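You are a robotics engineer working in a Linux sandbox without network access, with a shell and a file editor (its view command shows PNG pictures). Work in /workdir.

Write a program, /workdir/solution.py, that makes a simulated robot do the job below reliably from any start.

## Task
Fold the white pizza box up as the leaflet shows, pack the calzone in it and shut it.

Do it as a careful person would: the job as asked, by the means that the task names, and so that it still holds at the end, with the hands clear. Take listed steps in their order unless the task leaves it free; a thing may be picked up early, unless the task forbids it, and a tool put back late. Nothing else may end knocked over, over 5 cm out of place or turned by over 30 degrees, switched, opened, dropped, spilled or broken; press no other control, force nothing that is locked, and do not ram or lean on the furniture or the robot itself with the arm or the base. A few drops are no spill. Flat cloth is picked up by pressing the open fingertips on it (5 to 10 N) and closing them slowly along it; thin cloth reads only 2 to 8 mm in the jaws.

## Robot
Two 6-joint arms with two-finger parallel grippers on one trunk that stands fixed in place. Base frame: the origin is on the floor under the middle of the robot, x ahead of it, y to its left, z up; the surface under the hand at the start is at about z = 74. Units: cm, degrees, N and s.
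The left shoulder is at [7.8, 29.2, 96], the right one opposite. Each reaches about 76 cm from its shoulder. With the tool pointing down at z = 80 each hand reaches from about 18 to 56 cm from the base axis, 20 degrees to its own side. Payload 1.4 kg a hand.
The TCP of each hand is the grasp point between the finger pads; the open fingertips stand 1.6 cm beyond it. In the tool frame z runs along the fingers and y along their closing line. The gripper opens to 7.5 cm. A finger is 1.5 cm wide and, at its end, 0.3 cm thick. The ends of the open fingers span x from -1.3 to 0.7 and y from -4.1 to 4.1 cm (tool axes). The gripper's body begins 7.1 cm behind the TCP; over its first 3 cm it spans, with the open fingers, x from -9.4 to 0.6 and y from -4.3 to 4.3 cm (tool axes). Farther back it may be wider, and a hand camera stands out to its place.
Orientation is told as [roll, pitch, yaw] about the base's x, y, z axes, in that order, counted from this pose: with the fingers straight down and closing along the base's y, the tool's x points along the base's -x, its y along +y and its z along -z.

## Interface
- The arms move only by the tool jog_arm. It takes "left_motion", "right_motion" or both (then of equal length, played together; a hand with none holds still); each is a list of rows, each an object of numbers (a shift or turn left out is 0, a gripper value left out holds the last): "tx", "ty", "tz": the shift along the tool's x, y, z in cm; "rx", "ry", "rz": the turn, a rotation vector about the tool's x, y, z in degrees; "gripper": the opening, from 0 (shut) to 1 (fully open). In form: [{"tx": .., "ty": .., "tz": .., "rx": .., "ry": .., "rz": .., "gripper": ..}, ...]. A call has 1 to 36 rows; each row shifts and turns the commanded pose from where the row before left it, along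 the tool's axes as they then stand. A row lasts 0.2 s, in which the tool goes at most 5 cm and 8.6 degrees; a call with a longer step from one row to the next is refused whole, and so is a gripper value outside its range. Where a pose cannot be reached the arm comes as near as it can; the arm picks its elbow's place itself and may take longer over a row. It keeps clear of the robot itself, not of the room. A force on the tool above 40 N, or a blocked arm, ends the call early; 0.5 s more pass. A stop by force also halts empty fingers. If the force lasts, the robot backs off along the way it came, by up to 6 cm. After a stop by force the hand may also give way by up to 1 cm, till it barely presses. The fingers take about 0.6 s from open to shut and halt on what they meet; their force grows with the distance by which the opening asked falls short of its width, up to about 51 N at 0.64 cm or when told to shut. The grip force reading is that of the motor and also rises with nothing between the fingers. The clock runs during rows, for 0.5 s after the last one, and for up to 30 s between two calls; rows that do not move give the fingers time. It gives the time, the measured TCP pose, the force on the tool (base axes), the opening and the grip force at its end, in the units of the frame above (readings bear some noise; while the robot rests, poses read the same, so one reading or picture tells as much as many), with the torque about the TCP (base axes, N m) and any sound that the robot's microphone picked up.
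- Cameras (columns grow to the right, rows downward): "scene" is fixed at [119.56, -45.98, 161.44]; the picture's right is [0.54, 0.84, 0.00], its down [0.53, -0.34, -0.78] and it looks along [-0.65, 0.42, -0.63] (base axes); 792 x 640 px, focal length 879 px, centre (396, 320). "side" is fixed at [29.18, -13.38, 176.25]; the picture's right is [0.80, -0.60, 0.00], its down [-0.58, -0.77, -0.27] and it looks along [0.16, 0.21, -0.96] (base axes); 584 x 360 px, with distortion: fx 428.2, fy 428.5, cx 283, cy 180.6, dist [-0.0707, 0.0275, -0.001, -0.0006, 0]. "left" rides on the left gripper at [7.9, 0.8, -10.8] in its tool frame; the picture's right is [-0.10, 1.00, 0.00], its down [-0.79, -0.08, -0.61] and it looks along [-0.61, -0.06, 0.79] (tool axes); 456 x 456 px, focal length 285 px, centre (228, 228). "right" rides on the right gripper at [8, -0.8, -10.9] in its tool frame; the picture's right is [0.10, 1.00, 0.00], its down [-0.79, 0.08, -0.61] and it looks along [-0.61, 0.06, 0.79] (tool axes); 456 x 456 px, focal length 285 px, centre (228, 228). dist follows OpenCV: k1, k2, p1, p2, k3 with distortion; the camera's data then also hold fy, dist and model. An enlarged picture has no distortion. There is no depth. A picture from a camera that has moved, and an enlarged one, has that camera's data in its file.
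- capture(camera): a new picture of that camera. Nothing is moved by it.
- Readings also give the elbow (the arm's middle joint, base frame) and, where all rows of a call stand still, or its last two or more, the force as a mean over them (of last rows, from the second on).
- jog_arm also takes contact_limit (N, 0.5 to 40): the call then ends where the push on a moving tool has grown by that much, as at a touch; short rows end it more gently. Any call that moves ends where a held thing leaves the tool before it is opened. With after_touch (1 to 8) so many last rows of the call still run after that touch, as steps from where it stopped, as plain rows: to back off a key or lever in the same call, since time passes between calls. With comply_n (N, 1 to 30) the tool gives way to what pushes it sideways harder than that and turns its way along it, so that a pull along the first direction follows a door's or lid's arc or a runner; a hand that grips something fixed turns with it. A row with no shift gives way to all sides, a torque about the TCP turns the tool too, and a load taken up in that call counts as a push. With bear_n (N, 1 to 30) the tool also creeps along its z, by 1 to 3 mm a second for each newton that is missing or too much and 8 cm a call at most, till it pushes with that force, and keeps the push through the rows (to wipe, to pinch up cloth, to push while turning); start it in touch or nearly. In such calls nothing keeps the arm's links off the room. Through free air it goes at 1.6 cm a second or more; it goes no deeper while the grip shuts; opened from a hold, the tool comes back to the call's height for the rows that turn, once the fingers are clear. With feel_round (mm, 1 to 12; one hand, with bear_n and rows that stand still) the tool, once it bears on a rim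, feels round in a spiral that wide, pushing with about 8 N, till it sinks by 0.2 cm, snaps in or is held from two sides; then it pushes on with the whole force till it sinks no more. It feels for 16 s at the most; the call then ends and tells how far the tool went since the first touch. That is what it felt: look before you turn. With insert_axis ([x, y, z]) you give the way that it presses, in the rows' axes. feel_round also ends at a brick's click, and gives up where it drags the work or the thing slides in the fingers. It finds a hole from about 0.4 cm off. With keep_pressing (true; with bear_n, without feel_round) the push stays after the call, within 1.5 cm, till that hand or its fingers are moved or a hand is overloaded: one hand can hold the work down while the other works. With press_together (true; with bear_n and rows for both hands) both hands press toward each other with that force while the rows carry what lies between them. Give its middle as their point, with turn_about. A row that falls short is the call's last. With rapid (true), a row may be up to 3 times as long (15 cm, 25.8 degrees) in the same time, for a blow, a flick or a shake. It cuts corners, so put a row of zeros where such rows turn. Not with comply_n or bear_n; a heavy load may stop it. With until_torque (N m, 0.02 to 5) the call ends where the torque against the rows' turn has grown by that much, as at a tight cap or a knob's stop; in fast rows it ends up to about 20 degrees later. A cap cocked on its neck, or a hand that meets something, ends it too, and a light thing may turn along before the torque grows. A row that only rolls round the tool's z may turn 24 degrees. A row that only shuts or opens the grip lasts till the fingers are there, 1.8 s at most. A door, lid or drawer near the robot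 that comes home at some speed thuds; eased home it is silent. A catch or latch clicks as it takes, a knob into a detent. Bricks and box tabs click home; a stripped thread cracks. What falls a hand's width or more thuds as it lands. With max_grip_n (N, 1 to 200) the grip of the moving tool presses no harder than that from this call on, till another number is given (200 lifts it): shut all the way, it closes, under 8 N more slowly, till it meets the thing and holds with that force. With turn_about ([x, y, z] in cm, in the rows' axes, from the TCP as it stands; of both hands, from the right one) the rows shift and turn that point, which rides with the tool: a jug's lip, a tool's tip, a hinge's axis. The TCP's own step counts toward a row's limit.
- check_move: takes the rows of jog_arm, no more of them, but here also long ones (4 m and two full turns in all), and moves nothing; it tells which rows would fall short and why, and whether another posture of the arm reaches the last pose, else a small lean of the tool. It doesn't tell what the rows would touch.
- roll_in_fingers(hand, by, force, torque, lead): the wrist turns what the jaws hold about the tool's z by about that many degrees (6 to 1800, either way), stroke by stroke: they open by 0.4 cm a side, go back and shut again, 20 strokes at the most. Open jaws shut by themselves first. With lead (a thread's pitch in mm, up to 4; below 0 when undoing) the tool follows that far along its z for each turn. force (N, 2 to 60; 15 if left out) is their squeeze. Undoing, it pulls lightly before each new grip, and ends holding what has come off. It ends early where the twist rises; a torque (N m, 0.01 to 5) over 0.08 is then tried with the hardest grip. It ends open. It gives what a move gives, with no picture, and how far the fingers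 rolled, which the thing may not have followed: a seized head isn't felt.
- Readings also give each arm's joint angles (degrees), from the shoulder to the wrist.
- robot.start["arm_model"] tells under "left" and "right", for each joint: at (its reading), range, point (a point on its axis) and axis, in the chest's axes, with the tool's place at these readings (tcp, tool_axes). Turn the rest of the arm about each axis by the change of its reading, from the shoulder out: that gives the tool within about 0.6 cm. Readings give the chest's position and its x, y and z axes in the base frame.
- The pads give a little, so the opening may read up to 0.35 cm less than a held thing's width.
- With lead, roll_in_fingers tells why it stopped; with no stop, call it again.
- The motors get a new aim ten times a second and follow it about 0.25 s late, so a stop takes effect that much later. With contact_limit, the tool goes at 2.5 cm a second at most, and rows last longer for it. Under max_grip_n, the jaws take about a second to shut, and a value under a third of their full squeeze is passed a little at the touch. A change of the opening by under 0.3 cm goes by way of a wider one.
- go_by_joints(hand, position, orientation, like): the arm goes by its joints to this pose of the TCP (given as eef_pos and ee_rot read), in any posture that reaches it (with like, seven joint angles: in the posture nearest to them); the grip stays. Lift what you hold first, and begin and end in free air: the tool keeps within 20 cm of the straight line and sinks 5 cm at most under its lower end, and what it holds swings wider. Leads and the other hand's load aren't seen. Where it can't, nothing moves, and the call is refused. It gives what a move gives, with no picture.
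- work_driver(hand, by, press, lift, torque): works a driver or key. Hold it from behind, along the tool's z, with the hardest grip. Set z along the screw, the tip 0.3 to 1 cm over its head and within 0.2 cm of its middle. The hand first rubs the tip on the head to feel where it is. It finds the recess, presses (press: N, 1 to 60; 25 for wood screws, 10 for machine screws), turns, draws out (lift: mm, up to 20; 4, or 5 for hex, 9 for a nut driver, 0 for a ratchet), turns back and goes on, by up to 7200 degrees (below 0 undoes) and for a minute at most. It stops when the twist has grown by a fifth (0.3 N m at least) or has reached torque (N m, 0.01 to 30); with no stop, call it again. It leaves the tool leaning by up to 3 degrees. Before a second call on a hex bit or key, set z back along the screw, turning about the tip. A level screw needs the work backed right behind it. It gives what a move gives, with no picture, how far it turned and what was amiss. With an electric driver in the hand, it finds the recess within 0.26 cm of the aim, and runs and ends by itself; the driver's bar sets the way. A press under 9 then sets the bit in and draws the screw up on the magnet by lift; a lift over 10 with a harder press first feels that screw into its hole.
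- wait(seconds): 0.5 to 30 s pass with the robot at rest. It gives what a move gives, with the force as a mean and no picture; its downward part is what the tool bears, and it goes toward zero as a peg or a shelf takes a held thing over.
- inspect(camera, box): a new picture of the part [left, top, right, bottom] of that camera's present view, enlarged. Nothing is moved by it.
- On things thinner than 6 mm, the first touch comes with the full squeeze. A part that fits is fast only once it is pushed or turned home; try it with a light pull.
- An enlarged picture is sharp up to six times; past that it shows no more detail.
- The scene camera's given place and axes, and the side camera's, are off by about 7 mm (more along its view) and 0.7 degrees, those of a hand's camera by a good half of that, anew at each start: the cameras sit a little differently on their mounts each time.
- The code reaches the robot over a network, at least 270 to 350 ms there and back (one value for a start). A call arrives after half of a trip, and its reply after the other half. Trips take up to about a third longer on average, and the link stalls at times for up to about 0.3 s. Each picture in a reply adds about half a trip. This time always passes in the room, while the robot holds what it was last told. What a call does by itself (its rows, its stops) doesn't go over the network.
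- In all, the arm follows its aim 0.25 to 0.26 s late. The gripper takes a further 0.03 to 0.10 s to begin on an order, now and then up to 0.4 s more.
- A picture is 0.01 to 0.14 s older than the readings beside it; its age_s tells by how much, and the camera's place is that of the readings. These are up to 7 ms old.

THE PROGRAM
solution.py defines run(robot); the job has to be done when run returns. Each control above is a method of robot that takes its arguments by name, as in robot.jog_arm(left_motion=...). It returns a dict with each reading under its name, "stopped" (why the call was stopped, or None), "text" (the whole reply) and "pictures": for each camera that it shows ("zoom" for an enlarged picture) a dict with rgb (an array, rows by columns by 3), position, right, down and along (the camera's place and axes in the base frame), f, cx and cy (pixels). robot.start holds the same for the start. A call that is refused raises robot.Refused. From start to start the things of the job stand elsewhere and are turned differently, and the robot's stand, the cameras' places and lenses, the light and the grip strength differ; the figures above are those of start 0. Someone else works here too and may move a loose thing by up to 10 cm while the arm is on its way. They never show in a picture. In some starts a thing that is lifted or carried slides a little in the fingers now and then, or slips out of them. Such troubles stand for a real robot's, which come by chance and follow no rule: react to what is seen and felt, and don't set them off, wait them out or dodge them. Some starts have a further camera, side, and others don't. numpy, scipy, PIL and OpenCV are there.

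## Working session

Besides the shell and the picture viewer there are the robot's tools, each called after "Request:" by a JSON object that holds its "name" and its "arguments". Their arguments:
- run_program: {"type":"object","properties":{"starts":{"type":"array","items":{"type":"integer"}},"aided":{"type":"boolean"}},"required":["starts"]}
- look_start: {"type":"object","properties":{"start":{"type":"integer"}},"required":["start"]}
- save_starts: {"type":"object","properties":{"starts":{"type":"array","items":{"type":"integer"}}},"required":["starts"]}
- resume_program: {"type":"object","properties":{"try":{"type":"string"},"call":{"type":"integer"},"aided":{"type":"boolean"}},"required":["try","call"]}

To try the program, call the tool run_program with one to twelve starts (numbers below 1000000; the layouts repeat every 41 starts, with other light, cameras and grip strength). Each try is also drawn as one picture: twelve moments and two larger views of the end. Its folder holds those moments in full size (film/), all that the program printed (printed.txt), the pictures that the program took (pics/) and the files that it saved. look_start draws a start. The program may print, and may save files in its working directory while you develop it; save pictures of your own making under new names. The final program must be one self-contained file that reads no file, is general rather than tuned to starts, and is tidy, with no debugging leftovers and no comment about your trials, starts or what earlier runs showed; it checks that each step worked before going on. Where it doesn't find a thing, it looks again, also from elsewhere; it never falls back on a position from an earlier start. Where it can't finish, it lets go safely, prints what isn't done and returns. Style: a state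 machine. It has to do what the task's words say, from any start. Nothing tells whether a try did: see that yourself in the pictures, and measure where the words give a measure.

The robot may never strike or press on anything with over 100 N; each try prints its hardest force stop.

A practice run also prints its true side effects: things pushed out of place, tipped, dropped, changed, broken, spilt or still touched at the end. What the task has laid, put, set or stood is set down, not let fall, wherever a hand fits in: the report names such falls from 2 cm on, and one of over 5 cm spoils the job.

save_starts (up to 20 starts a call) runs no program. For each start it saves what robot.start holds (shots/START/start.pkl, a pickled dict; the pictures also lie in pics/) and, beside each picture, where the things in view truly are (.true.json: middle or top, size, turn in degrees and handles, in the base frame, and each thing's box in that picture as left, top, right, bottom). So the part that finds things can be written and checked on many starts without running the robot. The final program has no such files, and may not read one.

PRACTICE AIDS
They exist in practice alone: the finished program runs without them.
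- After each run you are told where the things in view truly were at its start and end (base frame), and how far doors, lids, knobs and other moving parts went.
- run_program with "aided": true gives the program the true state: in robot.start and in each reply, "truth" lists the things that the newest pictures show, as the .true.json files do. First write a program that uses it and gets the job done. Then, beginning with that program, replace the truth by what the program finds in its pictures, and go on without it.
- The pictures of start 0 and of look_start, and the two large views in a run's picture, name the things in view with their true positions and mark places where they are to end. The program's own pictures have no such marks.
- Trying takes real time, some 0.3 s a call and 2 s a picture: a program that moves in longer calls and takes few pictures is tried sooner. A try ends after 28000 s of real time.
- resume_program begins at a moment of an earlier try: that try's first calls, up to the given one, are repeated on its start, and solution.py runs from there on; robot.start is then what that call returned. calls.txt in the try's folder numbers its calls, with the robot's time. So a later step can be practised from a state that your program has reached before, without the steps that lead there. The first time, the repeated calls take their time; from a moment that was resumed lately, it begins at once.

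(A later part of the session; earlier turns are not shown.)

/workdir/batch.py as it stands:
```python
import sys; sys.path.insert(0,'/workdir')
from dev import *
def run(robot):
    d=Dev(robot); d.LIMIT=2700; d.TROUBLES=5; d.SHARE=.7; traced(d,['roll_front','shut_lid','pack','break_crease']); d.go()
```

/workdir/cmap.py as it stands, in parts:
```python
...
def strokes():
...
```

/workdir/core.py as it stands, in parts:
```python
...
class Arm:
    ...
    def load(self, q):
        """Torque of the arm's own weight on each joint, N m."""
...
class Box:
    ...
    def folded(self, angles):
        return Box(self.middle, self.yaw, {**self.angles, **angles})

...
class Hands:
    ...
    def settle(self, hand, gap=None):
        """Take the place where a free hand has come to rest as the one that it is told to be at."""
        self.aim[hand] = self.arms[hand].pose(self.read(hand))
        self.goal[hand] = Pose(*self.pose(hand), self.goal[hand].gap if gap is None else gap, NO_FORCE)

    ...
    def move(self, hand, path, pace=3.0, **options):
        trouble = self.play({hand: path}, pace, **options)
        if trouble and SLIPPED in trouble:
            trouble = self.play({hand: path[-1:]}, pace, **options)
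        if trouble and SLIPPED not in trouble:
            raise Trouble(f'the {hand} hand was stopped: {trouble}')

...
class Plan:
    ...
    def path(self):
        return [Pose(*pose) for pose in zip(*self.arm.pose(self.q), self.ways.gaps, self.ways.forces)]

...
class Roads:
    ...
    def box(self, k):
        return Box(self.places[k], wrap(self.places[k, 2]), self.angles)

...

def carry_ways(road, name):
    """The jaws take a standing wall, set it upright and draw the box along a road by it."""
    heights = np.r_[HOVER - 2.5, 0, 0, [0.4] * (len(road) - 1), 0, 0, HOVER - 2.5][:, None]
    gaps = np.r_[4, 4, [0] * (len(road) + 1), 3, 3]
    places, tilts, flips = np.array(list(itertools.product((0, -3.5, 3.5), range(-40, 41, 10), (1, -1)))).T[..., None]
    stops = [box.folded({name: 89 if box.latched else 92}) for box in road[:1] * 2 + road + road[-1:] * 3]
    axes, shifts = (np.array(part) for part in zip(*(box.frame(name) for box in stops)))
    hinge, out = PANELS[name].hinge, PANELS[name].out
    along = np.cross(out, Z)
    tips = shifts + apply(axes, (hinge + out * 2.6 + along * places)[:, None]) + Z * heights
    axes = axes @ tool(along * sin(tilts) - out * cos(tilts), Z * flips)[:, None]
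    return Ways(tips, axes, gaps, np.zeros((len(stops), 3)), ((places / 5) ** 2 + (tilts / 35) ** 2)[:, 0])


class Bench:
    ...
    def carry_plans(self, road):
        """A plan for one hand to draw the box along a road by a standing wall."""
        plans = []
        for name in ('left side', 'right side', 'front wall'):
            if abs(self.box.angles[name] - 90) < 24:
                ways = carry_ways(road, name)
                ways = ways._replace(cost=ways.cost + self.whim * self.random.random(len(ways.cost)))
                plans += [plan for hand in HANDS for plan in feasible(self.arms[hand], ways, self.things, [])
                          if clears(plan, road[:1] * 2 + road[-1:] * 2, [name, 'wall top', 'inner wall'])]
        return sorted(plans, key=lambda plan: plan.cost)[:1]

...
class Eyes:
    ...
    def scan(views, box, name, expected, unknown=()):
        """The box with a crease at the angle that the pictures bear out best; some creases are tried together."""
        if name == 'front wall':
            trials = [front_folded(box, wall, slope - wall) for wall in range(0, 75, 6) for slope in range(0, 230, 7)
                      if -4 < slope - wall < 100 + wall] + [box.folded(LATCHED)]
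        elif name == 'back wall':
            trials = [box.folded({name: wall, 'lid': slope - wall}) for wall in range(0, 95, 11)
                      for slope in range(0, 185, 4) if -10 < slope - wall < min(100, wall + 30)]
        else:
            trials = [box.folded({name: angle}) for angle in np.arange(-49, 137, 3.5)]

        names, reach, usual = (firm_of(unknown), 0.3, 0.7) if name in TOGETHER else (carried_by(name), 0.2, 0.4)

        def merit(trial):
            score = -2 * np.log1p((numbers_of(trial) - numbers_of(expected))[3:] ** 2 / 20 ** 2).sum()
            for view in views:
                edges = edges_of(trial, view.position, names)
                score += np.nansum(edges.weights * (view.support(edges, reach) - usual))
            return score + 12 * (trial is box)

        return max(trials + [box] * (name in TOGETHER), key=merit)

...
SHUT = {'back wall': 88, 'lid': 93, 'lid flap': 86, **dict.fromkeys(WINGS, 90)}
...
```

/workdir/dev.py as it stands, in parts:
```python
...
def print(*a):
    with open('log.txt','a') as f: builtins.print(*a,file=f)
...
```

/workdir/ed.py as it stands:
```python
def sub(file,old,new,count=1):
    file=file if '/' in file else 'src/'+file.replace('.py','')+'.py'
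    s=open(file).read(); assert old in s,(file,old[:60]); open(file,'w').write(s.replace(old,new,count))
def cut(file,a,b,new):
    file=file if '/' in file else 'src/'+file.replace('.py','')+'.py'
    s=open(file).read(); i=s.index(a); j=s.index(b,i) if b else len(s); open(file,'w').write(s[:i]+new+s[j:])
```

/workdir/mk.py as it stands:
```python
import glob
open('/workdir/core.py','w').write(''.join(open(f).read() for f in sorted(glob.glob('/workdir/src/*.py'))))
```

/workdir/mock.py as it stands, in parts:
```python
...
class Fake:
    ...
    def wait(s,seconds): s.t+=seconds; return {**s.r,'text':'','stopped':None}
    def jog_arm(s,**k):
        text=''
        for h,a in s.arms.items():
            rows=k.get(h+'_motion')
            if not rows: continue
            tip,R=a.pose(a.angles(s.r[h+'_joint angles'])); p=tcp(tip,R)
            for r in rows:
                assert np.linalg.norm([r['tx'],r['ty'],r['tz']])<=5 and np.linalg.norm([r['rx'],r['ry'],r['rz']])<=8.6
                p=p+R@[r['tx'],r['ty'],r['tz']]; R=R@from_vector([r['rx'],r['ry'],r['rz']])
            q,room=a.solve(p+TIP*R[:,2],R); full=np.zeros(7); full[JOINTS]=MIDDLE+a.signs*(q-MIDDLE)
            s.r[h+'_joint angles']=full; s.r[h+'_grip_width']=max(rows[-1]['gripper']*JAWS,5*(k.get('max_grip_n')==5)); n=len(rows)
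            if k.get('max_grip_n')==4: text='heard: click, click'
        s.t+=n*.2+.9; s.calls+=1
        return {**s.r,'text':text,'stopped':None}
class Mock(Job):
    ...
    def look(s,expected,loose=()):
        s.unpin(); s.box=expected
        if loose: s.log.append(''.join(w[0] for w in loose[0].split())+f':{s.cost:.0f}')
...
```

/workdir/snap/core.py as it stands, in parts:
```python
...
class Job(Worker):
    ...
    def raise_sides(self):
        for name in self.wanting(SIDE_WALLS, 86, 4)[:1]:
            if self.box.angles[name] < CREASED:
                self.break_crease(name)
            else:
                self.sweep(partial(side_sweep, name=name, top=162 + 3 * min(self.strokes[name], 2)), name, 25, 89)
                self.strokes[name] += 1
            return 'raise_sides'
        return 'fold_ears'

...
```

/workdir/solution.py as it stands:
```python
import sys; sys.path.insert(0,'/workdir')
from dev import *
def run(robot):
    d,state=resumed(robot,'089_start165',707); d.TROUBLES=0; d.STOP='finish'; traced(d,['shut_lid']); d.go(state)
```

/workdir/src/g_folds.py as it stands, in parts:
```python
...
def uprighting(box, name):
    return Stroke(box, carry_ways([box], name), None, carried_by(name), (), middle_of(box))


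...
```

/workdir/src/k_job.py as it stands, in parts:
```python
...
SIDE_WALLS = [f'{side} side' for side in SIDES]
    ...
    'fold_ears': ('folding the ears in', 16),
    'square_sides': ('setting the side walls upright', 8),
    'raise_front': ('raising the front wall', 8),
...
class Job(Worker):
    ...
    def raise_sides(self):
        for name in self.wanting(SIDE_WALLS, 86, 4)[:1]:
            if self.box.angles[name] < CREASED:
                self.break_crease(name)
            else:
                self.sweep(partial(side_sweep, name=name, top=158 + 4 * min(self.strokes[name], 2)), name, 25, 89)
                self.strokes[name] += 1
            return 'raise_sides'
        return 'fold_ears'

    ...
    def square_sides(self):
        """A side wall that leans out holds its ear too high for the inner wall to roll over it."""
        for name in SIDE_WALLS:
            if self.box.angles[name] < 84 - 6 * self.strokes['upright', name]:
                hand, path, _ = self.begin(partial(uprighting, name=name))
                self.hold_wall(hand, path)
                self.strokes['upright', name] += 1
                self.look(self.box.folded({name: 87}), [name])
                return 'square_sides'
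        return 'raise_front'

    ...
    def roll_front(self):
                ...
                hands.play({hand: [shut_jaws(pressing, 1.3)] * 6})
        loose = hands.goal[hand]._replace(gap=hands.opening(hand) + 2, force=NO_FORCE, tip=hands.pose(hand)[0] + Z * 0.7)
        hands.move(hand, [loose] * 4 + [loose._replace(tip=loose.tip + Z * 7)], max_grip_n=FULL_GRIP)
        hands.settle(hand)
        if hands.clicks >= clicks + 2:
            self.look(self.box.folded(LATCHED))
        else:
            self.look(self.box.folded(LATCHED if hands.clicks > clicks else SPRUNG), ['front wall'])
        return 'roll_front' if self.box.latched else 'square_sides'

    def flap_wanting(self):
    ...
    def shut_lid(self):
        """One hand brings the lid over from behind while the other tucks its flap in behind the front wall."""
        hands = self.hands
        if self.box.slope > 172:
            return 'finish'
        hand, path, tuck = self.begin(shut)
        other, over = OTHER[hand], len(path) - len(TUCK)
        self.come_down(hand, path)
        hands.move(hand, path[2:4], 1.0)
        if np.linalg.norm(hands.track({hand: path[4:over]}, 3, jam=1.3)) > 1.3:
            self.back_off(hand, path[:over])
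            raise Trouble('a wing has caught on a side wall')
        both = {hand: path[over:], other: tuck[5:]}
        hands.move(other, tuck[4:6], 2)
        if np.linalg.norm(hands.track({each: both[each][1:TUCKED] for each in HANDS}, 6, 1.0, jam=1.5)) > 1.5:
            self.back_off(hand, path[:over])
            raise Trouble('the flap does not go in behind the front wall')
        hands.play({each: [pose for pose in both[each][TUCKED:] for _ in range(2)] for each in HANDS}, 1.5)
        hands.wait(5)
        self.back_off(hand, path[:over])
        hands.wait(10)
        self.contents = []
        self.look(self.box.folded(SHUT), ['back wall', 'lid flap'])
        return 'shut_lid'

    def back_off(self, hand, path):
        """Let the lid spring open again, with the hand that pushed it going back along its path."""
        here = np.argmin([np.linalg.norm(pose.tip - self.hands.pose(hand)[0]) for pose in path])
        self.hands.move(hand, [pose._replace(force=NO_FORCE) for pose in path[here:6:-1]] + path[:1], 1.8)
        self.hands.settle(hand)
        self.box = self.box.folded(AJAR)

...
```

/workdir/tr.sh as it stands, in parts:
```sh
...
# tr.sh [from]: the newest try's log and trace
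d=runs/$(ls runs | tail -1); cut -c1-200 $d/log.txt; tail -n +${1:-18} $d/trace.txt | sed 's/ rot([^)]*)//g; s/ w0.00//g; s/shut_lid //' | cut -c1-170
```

```bash
cd /workdir; python3 - <<'EOF'
import cv2,json,numpy as np,glob
ims=[]
for n in (712,730):
    f=glob.glob(f'runs/089_start173/pics/{n}_*.png')[0]; im=cv2.imread(f); j=json.load(open(f[:-4]+'.json'))
    P=np.array([42.3,7.0,79]); d=P-j['position']; f_=j.get('f') or j.get('fx'); x=j['cx']+f_*(d@j['right'])/(d@j['along']); y=j['cy']+f_*(d@j['down'])/(d@j['along'])
    x,y=int(x),int(y); ims.append(cv2.resize(im[y-70:y+60,x-80:x+80],None,fx=4,fy=4,interpolation=cv2.INTER_CUBIC))
cv2.imwrite('v/a.png',np.hstack(ims))
EOF
grep -h "SQUARE_SIDES" -B3 runs/089_start1*/log.txt | grep -c SQUARE; for s in 164 165 173 175 179 180 181 182 184 185 187; do echo $s $(sed '/ROLL_FRONT/q' runs/089_start$s/log.txt | grep -o ' ls=[0-9]*' | tail -1) $(sed '/ROLL_FRONT/q' runs/089_start$s/log.txt | grep -o ' rs=[0-9]*' | tail -1) $(grep -c ROLL_FRONT runs/089_start$s/log.txt) $(grep roll_front runs/089_start$s/trace.txt | grep -o '[lr]fe[0-9]*' | tr '\n' ' '); done
```

```text
31
164 ls=87 rs=92 2 lfe95 rfe93 rfe96 lfe91 rfe94 rfe91 lfe90
165 ls=91 rs=88 2 lfe92 rfe92 rfe90 lfe90
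173 ls=84 rs=87 4 lfe88 rfe89 lfe90 rfe94 lfe95 rfe99 rfe101 lfe97 lfe100 rfe106 lfe88 rfe89 lfe90 lfe93 rfe95 lfe95 rfe98 lfe100 rfe105 rfe107 lfe102 lfe99 lfe88 rfe89 lfe91 rfe92 lfe88 rfe89 lfe91 rfe91 rfe93 lfe93 rfe96 lfe88 rfe89
175 ls=91 rs=83 2 lfe89 rfe92 lfe95 lfe99 lfe90 rfe90
179 ls=86 rs=92 2 lfe94 rfe91 rfe96 lfe90 rfe92 rfe90
180 ls=90 rs=83 3 lfe90 rfe90 lfe96 rfe93 lfe102 rfe94 lfe103 lfe106 lfe110 rfe97 lfe90 rfe89 lfe92 rfe91 lfe94 lfe92 lfe90 rfe90
181 ls=88 rs=92 2 lfe92 rfe94 lfe94 lfe92 lfe90 rfe92 rfe90
182 ls=90 rs=83 2 lfe87 rfe91 lfe89 lfe92 lfe90
184 ls=88 rs=89 2 lfe97 rfe91 rfe94 rfe96 lfe92 rfe91 lfe90 rfe90
185 ls=89 rs=89 2 lfe86 rfe91 lfe89
187 ls=86 rs=85 2 lfe91 rfe94 lfe99 rfe98 lfe105 rfe105 lfe104 rfe103 lfe101 rfe101 lfe90 rfe90Traceback (most recent call last):
  File "<stdin>", line 4, in <module>
IndexError: list index out of range
```

View /workdir/v/a.png

```text
The path /workdir/v/a.png does not exist. Please provide a valid path.
```

```bash
cd /workdir; for s in 173 175 180 182 187 179; do echo $s $(sed '/ROLL_FRONT/q' runs/089_start$s/log.txt | grep -oE ' [lr]s=[0-9]*|E[lr]s[-+][0-9]*|carry|slide|FOLD_EARS|SQUARE_SIDES|RAISE_FRONT' | uniq | tr '\n' ' ' | sed 's/FOLD_EARS/E/g; s/SQUARE_SIDES/SQ/g'); done;  grep -h sweep runs/089_start173/trace.txt | sed 's/ rot([^)]*)//g' | cut -c1-110 | sed -n 1,22p
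```

```text
173 slide ls=8 ls=24 ls=84 carry rs=12 rs=27 Els+5 ls=76 rs=82 ls=84 ls=80 rs=86 ls=70 ls=84 E ls=80 rs=86 E ls=78 rs=77 E ls=75 E carry ls=84 ls=73 E carry ls=84 carry rs=76 E SQ ls=84 SQ rs=87 SQ RAISE_FRONT carry RAISE_FRONT
175 slide ls=10 ls=27 slide ls=93 rs=0 rs=20 rs=82 E rs=75 E ls=83 E carry ls=91 ls=84 E carry ls=91 Els+5 ls=87 rs=73 E SQ rs=83 SQ RAISE_FRONT carry ls=91 RAISE_FRONT
180 slide ls=10 slide ls=26 ls=89 carry rs=15 rs=26 rs=82 E rs=77 E carry Ers-4 ls=80 rs=82 E carry ls=90 rs=74 E ls=80 E SQ ls=90 SQ rs=83 SQ RAISE_FRONT carry RAISE_FRONT
182 slide ls=7 ls=17 ls=31 slide ls=89 rs=20 rs=33 rs=83 E rs=73 E ls=81 E carry ls=90 ls=82 E carry ls=90 rs=76 E SQ rs=83 SQ RAISE_FRONT carry RAISE_FRONT
187 slide ls=7 ls=16 ls=32 ls=85 rs=10 rs=23 rs=84 E ls=76 E rs=74 E carry rs=85 rs=77 E carry rs=85 ls=76 E SQ ls=86 SQ rs=85 SQ RAISE_FRONT carry RAISE_FRONT
179 slide ls=12 ls=24 ls=85 carry rs=20 carry rs=92 E rs=81 E rs=81 E ls=77 E carry ls=85 ls=77 E carry ls=86 rs=80 E SQ rs=92 SQ RAISE_FRONT
166 sweep l goal(1.0 5.0 3.3) lag(-0.2 -0.0 -0.3) f(0 0 0) w0.00 
167 sweep l goal(1.0 5.0 0.3) lag(0.1 -0.0 0.4) f(0 0 -16) w0.00 
173 sweep r goal(-15.9 -0.1 2.6) lag(-0.1 -0.4 -0.2) f(0 0 0) w0.00 
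174 sweep r goal(-14.1 -0.1 0.6) lag(-0.8 0.2 -0.7) f(2 -0 0) w0.00 
175 sweep r goal(-13.6 -0.1 1.6) lag(-0.7 0.2 -0.4) f(4 -0 2) w0.00 
176 sweep r goal(-13.6 -0.1 1.6) lag(-0.6 0.2 -0.3) f(2 -0 2) w0.00 
177 sweep r goal(-13.6 -0.1 1.6) lag(-0.6 0.2 -0.3) f(1 -0 3) w0.00 
178 sweep r goal(-12.8 -0.1 2.5) lag(-0.3 0.1 -0.2) f(1 -0 4) w0.00 
179 sweep r goal(-11.8 -0.1 3.3) lag(0.6 -0.2 0.2) f(1 -0 3) w0.00 
180 sweep r goal(-11.8 -0.1 3.3) lag(0.4 -0.2 0.1) f(2 0 2) w0.00 
181 sweep r goal(-10.7 -0.1 3.7) lag(0.7 -0.1 0.1) f(3 0 1) w0.00 
182 sweep r goal(-10.7 -0.1 3.7) lag(0.3 -0.2 0.0) f(5 1 -0) w0.00 
183 sweep r goal(-9.8 -0.1 4.1) lag(0.4 -0.1 0.6) f(6 1 -2) w0.00 
184 sweep r goal(-9.8 -0.1 4.1) lag(0.3 -0.0 0.6) f(6 1 -1) w0.00 
185 sweep r goal(-9.8 -0.1 4.1) lag(0.3 -0.0 0.6) f(6 0 0) w0.00 
186 sweep r goal(-8.8 -0.1 4.2) lag(0.4 -0.0 0.4) f(5 -0 -0) w0.00 
187 sweep r goal(-8.8 -0.1 4.2) lag(0.2 -0.1 0.3) f(6 -0 -0) w0.00 
188 sweep r goal(-7.8 -0.1 4.0) lag(-0.1 0.4 0.1) f(5 -1 -1) w0.00 
189 sweep r goal(-6.8 -0.1 3.6) lag(-0.2 0.3 -0.0) f(5 -0 -2) w0.00 
190 sweep r goal(-6.0 -0.1 3.0) lag(-0.3 0.3 -0.2) f(4 0 -3) w0.00 
191 sweep r goal(-5.2 -0.1 1.9) lag(0.1 0.2 -0.6) f(2 0 -4) w0.00 
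192 sweep r goal(-5.2 -0.1 1.9) lag(-0.1 0.1 -0.4) f(4 1 -5) w0.00 
```

```bash
cd /workdir; cat > e1.py <<'EOF'
from ed import *
sub('f_work','''def carry_ways(road, name):
    """The jaws take a standing wall, set it upright and draw the box along a road by it."""''','''def carry_ways(road, name, angle):
    """The jaws take a standing wall, hold it at an angle and draw the box along a road by it."""''')
sub('f_work',"box.folded({name: 89 if box.latched else 92})","box.folded({name: angle})")
sub('f_work',"ways = carry_ways(road, name)","ways = carry_ways(road, name, 89 if self.box.latched else 95)")
sub('g_folds',"carry_ways([box], name)","carry_ways([box], name, 102)")
sub('k_job',"top=158 + 4 * min(self.strokes[name], 2)), name, 25, 89)","top=162 + 3 * min(self.strokes[name], 2)), name, 25, 89)")
sub('k_job',"< 84 - 6 * self.strokes['upright', name]:","< 87 - 3 * self.strokes['upright', name]:")
sub('k_job',"self.look(self.box.folded({name: 87}), [name])","self.look(self.box.folded({name: 90}), [name])")
sub('k_job',"""        return 'roll_front' if self.box.latched else 'square_sides'
""","""        for name in SIDE_WALLS:
            self.strokes['upright', name] = 0
        return 'roll_front' if self.box.latched else 'square_sides'
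""")
sub('k_job',"upright', 8)","upright', 20)")
sub('k_job',"""        hands.wait(5)
        self.back_off(hand, path[:over])
""","""        hands.wait(5)
        self.pin = None
        hands.settle(other)
        self.back_off(hand, path[:over])
""")
EOF
python3 e1.py; python3 mk.py; grep -n "def shut_lid" -A45 src/k_job.py; sed -i "s/if k.get('max_grip_n')==4: text='heard: click, click'/if k.get('max_grip_n')==4: text='heard: click, click'\n            if k.get('max_grip_n') in (25,200) and rows[-1]['gripper']==0 and s.hold: s.r[h+'_grip_width']=1.0\n            s.hold=k.get('max_grip_n')==25 or (s.hold and k.get('max_grip_n')==200 and rows[-1]['gripper']==0)\n            if k.get('max_grip_n')==25: s.r[h+'_grip_width']=max(s.r[h+'_grip_width'],1.0)/" mock.py; (timeout 500 python3 mock.py 0 1 2 4 5 > m1.txt 2>&1 &  timeout 500 python3 mock.py 9 11 15 16 17 > m2.txt 2>&1; wait); cut -c1-420 m1.txt m2.txt
```

```text
318:    def shut_lid(self):
319-        """One hand brings the lid over from behind while the other tucks its flap in behind the front wall."""
320-        hands = self.hands
321-        if self.box.slope > 172:
322-            return 'finish'
323-        hand, path, tuck = self.begin(shut)
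324-        other, over = OTHER[hand], len(path) - len(TUCK)
325-        self.come_down(hand, path)
326-        hands.move(hand, path[2:4], 1.0)
327-        if np.linalg.norm(hands.track({hand: path[4:over]}, 3, jam=1.3)) > 1.3:
328-            self.back_off(hand, path[:over])
329-            raise Trouble('a wing has caught on a side wall')
330-        both = {hand: path[over:], other: tuck[5:]}
331-        hands.move(other, tuck[4:6], 2)
332-        if np.linalg.norm(hands.track({each: both[each][1:TUCKED] for each in HANDS}, 6, 1.0, jam=1.5)) > 1.5:
333-            self.back_off(hand, path[:over])
334-            raise Trouble('the flap does not go in behind the front wall')
335-        hands.play({each: [pose for pose in both[each][TUCKED:] for _ in range(2)] for each in HANDS}, 1.5)
336-        hands.wait(5)
337-        self.pin = None
338-        hands.settle(other)
339-        self.back_off(hand, path[:over])
340-        hands.wait(10)
341-        self.contents = []
342-        self.look(self.box.folded(SHUT), ['back wall', 'lid flap'])
343-        return 'shut_lid'
344-
345-    def back_off(self, hand, path):
346-        """Let the lid spring open again, with the hand that pushed it going back along its path."""
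347-        here = np.argmin([np.linalg.norm(pose.tip - self.hands.pose(hand)[0]) for pose in path])
348-        self.hands.move(hand, [pose._replace(force=NO_FORCE) for pose in path[here:6:-1]] + path[:1], 1.8)
349-        self.hands.settle(hand)
350-        self.box = self.box.folded(AJAR)
351-
352-    def finish(self):
353-        for hand in HANDS:
354-            self.travel(hand, mirrored(PARKING[1], hand), 0)
355-        self.look(self.box, ['back wall'])
356-        return None if self.box.slope > 172 else 'shut_lid'
357-
358-
359-def tour(plans, start, count):
360-    """Some of the plans, with postures as unlike as can be, in an order that keeps the ways between them short."""
361-    postures, chosen = np.array([start] + [plan.q[0] for plan in plans]), [0]
362-    apart = np.linalg.norm((postures[:, None] - postures) * [1.5, 1.5, 1.5, 1, 1, 0.5], axis=-1)
363-    for _ in range(min(count, len(plans))):
0 cpu 30 sim 959 calls 377 [29,15,58 1s] S iw:1 ls:2 ls:1 rs:0 rs:1 ls:3 rs:8 rs:12 [39,-5,2 3s] Cl ls:2 fw:0 lf:0 lf:1 llw:1 [39,-11,-10 4s] Cr llw:2 [39,-9,18 0s] Cr rlw:0 rlw:2 [39,-3,6 1s] Cr bw:0 bw:3 bw:3 <DONE>
1 cpu 36 sim 980 calls 408 [33,7,51 1s] S iw:1 [39,13,51 0s] S ls:0 ls:1 rs:0 rs:1 rs:3 [39,7,39 2s] Cl ls:1 [37,7,7 4s] Cl rs:2 ls:5 [37,1,-5 2s] Cl fw:0 lf:0 lf:3 llw:2 [43,-5,-5 5s] Cr llw:2 [43,1,31 1s] Cr rlw:0 rlw:1 bw:0 bw:4 bw:4 <DONE>
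2 cpu 31 sim 944 calls 378 iw:0 ls:0 [44,5,28 3s] S ls:1 [38,5,40 1s] Cl rs:0 rs:1 ls:1 rs:2 [38,-1,4 3s] Cl rs:2 ls:3 fw:0 lf:0 lf:1 llw:1 [44,-9,4 4s] Cr llw:2 [38,-9,16 0s] Cr rlw:0 rlw:1 bw:0 bw:3 bw:3 <DONE>
4 cpu 50 sim 1076 calls 447 iw:1 [49,29,-37 1s] S ls:1 [41,15,-45 6s] S S ls:1 rs:3 rs:1 ls:2 rs:2 [43,15,7 8s] Cl ls:1 rs:3 [43,5,-25 3s] Cl fw:1 lf:1 [41,-1,-13 3s] Cl lf:4 [63,9,35 2s] Cl llw:1 llw:2 [57,9,47 1s] Cl rlw:0 rlw:5 [51,9,35 4s] Cl bw:1 [45,9,23 2s] Cl bw:4 bw:4 <DONE>
5 cpu 28 sim 979 calls 391 iw:0 [35,7,58 0s] S ls:0 ls:1 rs:0 [37,-5,34 1s] Cr rs:1 ls:1 rs:2 [37,-15,6 1s] Cr rs:2 ls:4 [31,-9,6 1s] Cr fw:0 lf:0 lf:1 [43,-21,6 1s] Cr llw:1 llw:3 [43,-15,18 1s] Cr rlw:1 [43,-21,30 1s] Cr rlw:1 [43,-15,18 1s] Cr bw:0 bw:3 bw:3 <DONE>
9 cpu 70 sim 1155 calls 458 [51,24,3 1s] S iw:1 [51,22,47 1s] S ls:1 ls:2 [49,16,59 1s] Cl rs:1 rs:3 [45,12,23 3s] Cl rs:2 ls:1 ls:3 [45,20,-17 3s] Cl rs:2 [45,14,-29 2s] Cl fw:1 [45,8,-17 1s] Cl lf:1 [41,-6,-9 3s] Cl lf:1 [65,38,67 4s] Cl Cl llw:1 [61,24,91 4s] Cl llw:1 rlw:0 rlw:2 [55,12,103 16s] Cl bw:2 [43,10,179 9s] Cl Cl bw:3 bw:3 <DONE>
11 cpu 33 sim 960 calls 398 iw:0 [45,9,-33 1s] S ls:2 ls:1 rs:3 rs:3 ls:1 rs:2 ls:3 [39,9,3 4s] Cl rs:2 [39,3,-9 1s] Cl fw:1 lf:0 lf:5 [57,5,27 2s] Cl llw:1 llw:1 [51,5,39 1s] Cl rlw:0 rlw:2 bw:1 [43,-3,19 7s] Cr bw:3 bw:3 <DONE>
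15 cpu 44 sim 1142 calls 463 iw:4 [48,19,50 1s] S ls:0 ls:1 rs:5 [48,13,38 1s] Cl rs:3 rs:4 ls:4 [48,11,18 2s] Cl ls:2 [44,11,-22 2s] Cl rs:2 fw:1 lf:3 [42,-1,2 3s] Cl lf:2 [54,7,126 2s] Cl Cl llw:1 [54,27,142 1s] Cl llw:1 [52,5,42 2s] Cl Cl rlw:0 [52,27,166 2s] Cl Cl rlw:1 [46,21,166 4s] Cl bw:1 [46,9,142 3s] Cl bw:5 bw:5 <DONE>
16 cpu 35 sim 947 calls 376 iw:0 [35,22,-29 0s] S ls:0 ls:3 rs:5 rs:2 ls:2 rs:2 rs:3 [43,10,7 7s] Cl ls:1 [35,2,-9 3s] Cl fw:1 lf:0 lf:4 llw:1 [31,-14,-25 6s] Cr llw:1 rlw:4 [31,-14,-1 2s] Cr rlw:2 bw:0 bw:2 bw:2 <DONE>
17 cpu 32 sim 1029 calls 403 iw:1 [27,19,77 1s] S ls:1 ls:1 rs:0 rs:2 [35,15,49 1s] Cl ls:2 rs:4 rs:4 [51,11,85 1s] Cl ls:3 [29,3,9 2s] Cl Cl fw:1 [29,-3,-3 1s] Cr lf:0 lf:2 [31,-1,-39 1s] Cr llw:4 llw:3 [33,-9,13 1s] Cr rlw:0 rlw:3 [31,-3,1 1s] Cr bw:0 [29,11,-171 3s] Cr Cl Cl bw:2 bw:2 <DONE>
```

```bash
cd /workdir; cat > e1.py <<'EOF'
from ed import *
sub('k_job',"""        hands.wait(5)
        self.pin = None
        hands.settle(other)
""","""        hands.move(other, tuck[:1])
        hands.settle(other)
        self.pin = None
""")
sub('k_job',"        self.contents = []\n        self.look(self.box.folded(SHUT)","        self.look(self.box.folded(SHUT)")
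EOF
python3 e1.py; python3 mk.py; cp batch.py solution.py; python3 - <<'EOF'
import os,collections
c=collections.defaultdict(list)
for d in sorted(os.listdir('/workdir/runs')):
    t,s=d.split('_start'); 
    if int(t)>=80: c[int(s)%41].append(f'{t}')
for k in range(30): print(k,sorted(set(c[k])),end='; ')
EOF
```

```text
0 ['085', '086', '087', '089']; 1 ['080', '082', '084', '085', '086', '087', '089', '090', '091', '092']; 2 ['086', '087']; 3 []; 4 ['085', '087']; 5 ['080', '081', '083', '085', '086', '087']; 6 ['087']; 7 ['087', '088']; 8 ['089']; 9 ['089']; 10 []; 11 ['085', '089']; 12 ['080', '085', '086', '087']; 13 ['086', '087']; 14 []; 15 ['089']; 16 ['089']; 17 ['089']; 18 ['089']; 19 ['085', '087']; 20 ['089']; 21 ['089']; 22 ['080', '085', '086', '087']; 23 ['089']; 24 ['086', '087']; 25 []; 26 []; 27 []; 28 []; 29 []; 
```

Request:
{"name": "run_program", "arguments": {"starts": [213,214,220,223,225,226,229,230,231,232,233,234], "aided": true}}

```text
start 213: the program ran to its end; ended at 1167 s after 689 calls; force stops 6, the hardest at 51 N; side effects: takeout box left dust is still touched; takeout box right side is still touched; takeout box right back ear is still touched; picture: runs/093_start213/film.png
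truly, at the start (base frame, cm): white pizza box middle [32.0, 7.9, 74.1], turned 24.0 degrees; calzone middle [60.7, -10.1, 76.7], turned -115.0 degrees; white pizza box inside top [31.9, 8.0, 74.3], turned 24.0 degrees; white pizza box left front ear middle [26.4, -7.5, 74.1], turned to 0.0 degrees (shut 90.0, open 0.0); white pizza box wall top middle [38.0, -5.7, 74.1], turned to 0.0 degrees (shut 90.0, open 0.0); white pizza box inner wall middle [39.2, -8.4, 74.1], turned to 0.0 degrees (shut 90.0, open 0.0); white pizza box front wall middle [36.8, -3.0, 74.1], turned to 0.0 degrees (shut 90.0, open 0.0); white pizza box left side middle [21.7, 3.3, 74.1], turned to -0.0 degrees (shut 90.0, open 0.0); white pizza box right front ear middle [47.1, 1.7, 74.1], turned to 0.0 degrees (shut 90.0, open 0.0); white pizza box back wall middle [27.2, 18.7, 74.1], turned to -0.0 degrees (shut 90.0, open 0.0); white pizza box left back ear middle [16.9, 14.1, 74.2], turned to 0.0 degrees (shut 90.0, open 0.0); white pizza box right side middle [42.4, 12.4, 74.1], turned to -0.0 degrees (shut 90.0, open 0.0); white pizza box right back ear middle [37.6, 23.2, 74.2], turned to 0.0 degrees (shut 90.0, open 0.0); white pizza box lid middle [22.7, 29.0, 74.1], turned to 0.0 degrees (shut 90.0, open 0.0); white pizza box left lid wing middle [13.1, 25.2, 74.1], turned to 0.0 degrees (shut 90.0, open 0.0); serving board middle [60.7, -10.1, 74.6], turned 155.0 degrees
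truly, at the end (base frame, cm): white pizza box middle [34.6, -3.9, 74.1], turned 46.0 degrees; calzone middle [60.7, -10.1, 76.7], turned -115.0 degrees; white pizza box inside top [34.5, -3.8, 74.3], turned 46.0 degrees; white pizza box right back ear middle [31.2, 8.7, 76.7], turned to 36.7 degrees (shut 90.0, open 0.0); white pizza box back wall middle [26.1, 4.3, 74.2], turned to -0.0 degrees (shut 90.0, open 0.0); white pizza box right side middle [40.5, 2.3, 76.8], turned to 93.0 degrees (shut 90.0, open 0.0); white pizza box left side middle [28.3, -10.5, 76.8], turned to 79.0 degrees (shut 90.0, open 0.0); white pizza box right lid wing middle [24.8, 19.8, 74.2], turned to 0.7 degrees (shut 90.0, open 0.0); white pizza box left front ear middle [36.6, -14.5, 77.3], turned to 89.7 degrees (shut 90.0, open 0.0); white pizza box lid middle [17.9, 12.2, 74.2], turned to -0.0 degrees (shut 90.0, open 0.0); white pizza box front wall middle [43.1, -12.1, 74.2], turned to 0.6 degrees (shut 90.0, open 0.0); white pizza box wall top middle [45.3, -14.1, 74.2], turned to 5.0 degrees (shut 90.0, open 0.0); white pizza box right front ear middle [49.8, -3.9, 76.9], turned to -43.5 degrees (shut 90.0, open 0.0); white pizza box left back ear middle [19.2, -3.3, 76.5], turned to -22.6 degrees (shut 90.0, open 0.0); white pizza box inner wall middle [47.2, -16.0, 75.3], turned to 18.0 degrees (shut 90.0, open 0.0); white pizza box left lid wing middle [10.6, 5.0, 74.2], turned to 0.1 degrees (shut 90.0, open 0.0)
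truly, parts that move: white pizza box left front ear turns from 90 (shut) to 0 (open) degrees: 0 at the start, -39.7 to 151.5 on the way, 89.7 at the end; white pizza box wall top turns from 90 (shut) to 0 (open) degrees: 0 at the start, 0 to 14.3 on the way, 5 at the end; white pizza box inner wall turns from 90 (shut) to 0 (open) degrees: 0 at the start, 0 to 44 on the way, 18 at the end; white pizza box front wall turns from 90 (shut) to 0 (open) degrees: 0 at the start, -0.9 to 3.2 on the way, 0.6 at the end; white pizza box left side turns from 90 (shut) to 0 (open) degrees: -0 at the start, -0 to 151 on the way, 79 at the end; white pizza box right front ear turns from 90 (shut) to 0 (open) degrees: 0 at the start, -76.5 to 0.2 on the way, -43.5 at the end; white pizza box back wall turns from 90 (shut) to 0 (open) degrees: -0 at the start, -14 to 0.7 on the way, -0 at the end; white pizza box left back ear turns from 90 (shut) to 0 (open) degrees: 0 at the start, -45.6 to 0.3 on the way, -22.6 at the end

start 214: the program ran to its end; ended at 1878 s after 1048 calls; force stops 1, the hardest at 40 N; side effects: none; picture: runs/093_start214/film.png
truly, at the start (base frame, cm): white pizza box middle [51.3, 17.8, 74.1], turned 15.0 degrees; calzone middle [60.4, -15.1, 76.7], turned 172.0 degrees; white pizza box inside top [51.2, 18.0, 74.3], turned 15.0 degrees; white pizza box left back ear middle [37.3, 26.1, 74.1], turned to 0.0 degrees (shut 90.0, open 0.0); white pizza box left side middle [40.4, 14.8, 74.1], turned to 0.0 degrees (shut 90.0, open 0.0); white pizza box back wall middle [48.2, 29.2, 74.1], turned to -0.0 degrees (shut 90.0, open 0.0); white pizza box left lid wing middle [35.2, 37.7, 74.1], turned to 0.0 degrees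 (shut 90.0, open 0.0); white pizza box left front ear middle [43.5, 3.5, 74.1], turned to -0.0 degrees (shut 90.0, open 0.0); white pizza box lid middle [45.2, 40.1, 74.1], turned to 0.0 degrees (shut 90.0, open 0.0); white pizza box front wall middle [54.4, 6.4, 74.1], turned to -0.0 degrees (shut 90.0, open 0.0); white pizza box wall top middle [55.2, 3.5, 74.1], turned to -0.0 degrees (shut 90.0, open 0.0); white pizza box right back ear middle [59.1, 32.1, 74.1], turned to 0.0 degrees (shut 90.0, open 0.0); white pizza box right side middle [62.2, 20.8, 74.1], turned to -0.0 degrees (shut 90.0, open 0.0); white pizza box inner wall middle [56.0, 0.7, 74.1], turned to -0.0 degrees (shut 90.0, open 0.0); white pizza box right lid wing middle [55.0, 43.2, 74.1], turned to 0.0 degrees (shut 90.0, open 0.0); white pizza box lid flap middle [42.3, 50.5, 74.1], turned to 0.0 degrees (shut 90.0, open 0.0)
truly, at the end (base frame, cm): white pizza box middle [41.5, 14.7, 74.2], turned -37.0 degrees; calzone middle [59.6, -21.8, 76.7], turned 159.0 degrees; white pizza box inside top [41.6, 14.8, 74.3], turned -37.0 degrees; white pizza box left side middle [33.7, 20.5, 76.6], turned to 67.0 degrees (shut 90.0, open 0.0); white pizza box left back ear middle [41.1, 25.8, 77.7], turned to 93.7 degrees (shut 90.0, open 0.0); white pizza box left front ear middle [30.8, 12.1, 77.7], turned to 96.9 degrees (shut 90.0, open 0.0); white pizza box inner wall middle [33.9, 4.6, 81.5], turned to 30.1 degrees (shut 90.0, open 0.0); white pizza box front wall middle [35.0, 6.0, 76.3], turned to 51.9 degrees (shut 90.0, open 0.0); white pizza box wall top middle [33.9, 4.6, 78.6], turned to 10.8 degrees (shut 90.0, open 0.0); white pizza box back wall middle [48.6, 24.1, 74.2], turned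 to -0.0 degrees (shut 90.0, open 0.0); white pizza box right back ear middle [51.2, 18.2, 76.7], turned to 93.3 degrees (shut 90.0, open 0.0); white pizza box right front ear middle [40.7, 4.3, 76.7], turned to 91.5 degrees (shut 90.0, open 0.0); white pizza box right side middle [48.3, 9.5, 76.8], turned to 91.6 degrees (shut 90.0, open 0.0); white pizza box left lid wing middle [47.3, 39.6, 74.2], turned to 0.2 degrees (shut 90.0, open 0.0); white pizza box lid middle [55.4, 33.2, 74.1], turned to 0.0 degrees (shut 90.0, open 0.0); white pizza box right lid wing middle [63.8, 27.3, 74.2], turned to 0.2 degrees (shut 90.0, open 0.0)
truly, parts that move: white pizza box left back ear turns from 90 (shut) to 0 (open) degrees: 0 at the start, -3.3 to 156.9 on the way, 93.7 at the end; white pizza box left side turns from 90 (shut) to 0 (open) degrees: 0 at the start, 0 to 136.3 on the way, 67 at the end; white pizza box back wall turns from 90 (shut) to 0 (open) degrees: -0 at the start, -8.7 to 0.4 on the way, -0 at the end; white pizza box left lid wing turns from 90 (shut) to 0 (open) degrees: 0 at the start, 0 to 0.5 on the way, 0.2 at the end; white pizza box left front ear turns from 90 (shut) to 0 (open) degrees: -0 at the start, -3.3 to 161.6 on the way, 96.9 at the end; white pizza box lid turns from 90 (shut) to 0 (open) degrees: 0 at the start, -0.7 to 6.8 on the way, 0 at the end; white pizza box front wall turns from 90 (shut) to 0 (open) degrees: -0 at the start, -0.4 to 91.5 on the way, 51.9 at the end; white pizza box wall top turns from 90 (shut) to 0 (open) degrees: -0 at the start, -0.6 to 24 on the way, 10.8 at the end

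start 220: the program ran to its end; ended at 1889 s after 992 calls; force stops 0; side effects: none; picture: runs/093_start220/film.png
truly, at the start (base frame, cm): white pizza box middle [46.3, 18.6, 74.1], turned 2.0 degrees; calzone middle [52.7, -19.8, 76.7], turned -129.0 degrees; white pizza box inside top [46.2, 18.7, 74.3], turned 2.0 degrees; white pizza box left side middle [34.9, 18.1, 74.1], turned to -0.0 degrees (shut 90.0, open 0.0); white pizza box left back ear middle [34.5, 29.9, 74.1], turned to 0.0 degrees (shut 90.0, open 0.0); white pizza box left front ear middle [35.4, 6.4, 74.1], turned to -0.0 degrees (shut 90.0, open 0.0); white pizza box back wall middle [45.8, 30.4, 74.1], turned to -0.0 degrees (shut 90.0, open 0.0); white pizza box front wall middle [46.7, 6.7, 74.1], turned to -0.0 degrees (shut 90.0, open 0.0); white pizza box left lid wing middle [35.0, 41.6, 74.1], turned to 0.0 degrees (shut 90.0, open 0.0); white pizza box wall top middle [46.8, 3.8, 74.1], turned to -0.0 degrees (shut 90.0, open 0.0); white pizza box inner wall middle [47.0, 0.8, 74.1], turned to -0.0 degrees (shut 90.0, open 0.0); white pizza box lid middle [45.3, 41.7, 74.1], turned to 0.0 degrees (shut 90.0, open 0.0); white pizza box right side middle [57.6, 19.0, 74.1], turned to -0.0 degrees (shut 90.0, open 0.0); serving board middle [52.6, -19.8, 74.6], turned 141.0 degrees; white pizza box right back ear middle [57.1, 30.8, 74.1], turned to 0.0 degrees (shut 90.0, open 0.0); white pizza box right front ear middle [58.0, 7.3, 74.1], turned to -0.0 degrees (shut 90.0, open 0.0)
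truly, at the end (base frame, cm): white pizza box middle [50.0, 7.5, 74.1], turned 148.0 degrees; calzone middle [50.9, 8.3, 75.8], turned -138.0 degrees; white pizza box inside top [49.9, 7.4, 74.3], turned 148.0 degrees; white pizza box right front ear middle [49.7, 18.1, 76.8], turned to 89.6 degrees (shut 90.0, open 0.0); white pizza box right side middle [42.6, 12.1, 76.8], turned to 89.7 degrees (shut 90.0, open 0.0); white pizza box right lid wing middle [42.9, 11.4, 77.0], turned to 94.8 degrees (shut 90.0, open 0.0)
truly, parts that move: white pizza box left side turns from 90 (shut) to 0 (open) degrees: -0 at the start, -0 to 159.4 on the way, 89.7 at the end; white pizza box left back ear turns from 90 (shut) to 0 (open) degrees: 0 at the start, -73.4 to 153.7 on the way, 89.5 at the end; white pizza box left front ear turns from 90 (shut) to 0 (open) degrees: -0 at the start, -73.4 to 155.2 on the way, 89.6 at the end; white pizza box back wall turns from 90 (shut) to 0 (open) degrees: -0 at the start, -4.3 to 90.5 on the way, 87.8 at the end; white pizza box front wall turns from 90 (shut) to 0 (open) degrees: -0 at the start, -0.1 to 91.2 on the way, 89.5 at the end; white pizza box left lid wing turns from 90 (shut) to 0 (open) degrees: 0 at the start, 0 to 161.3 on the way, 96.2 at the end; white pizza box wall top turns from 90 (shut) to 0 (open) degrees: -0 at the start, -0.8 to 81.9 on the way, 80.6 at the end; white pizza box inner wall turns from 90 (shut) to 0 (open) degrees: -0 at the start, -0 to 129.4 on the way, 98.5 at the end

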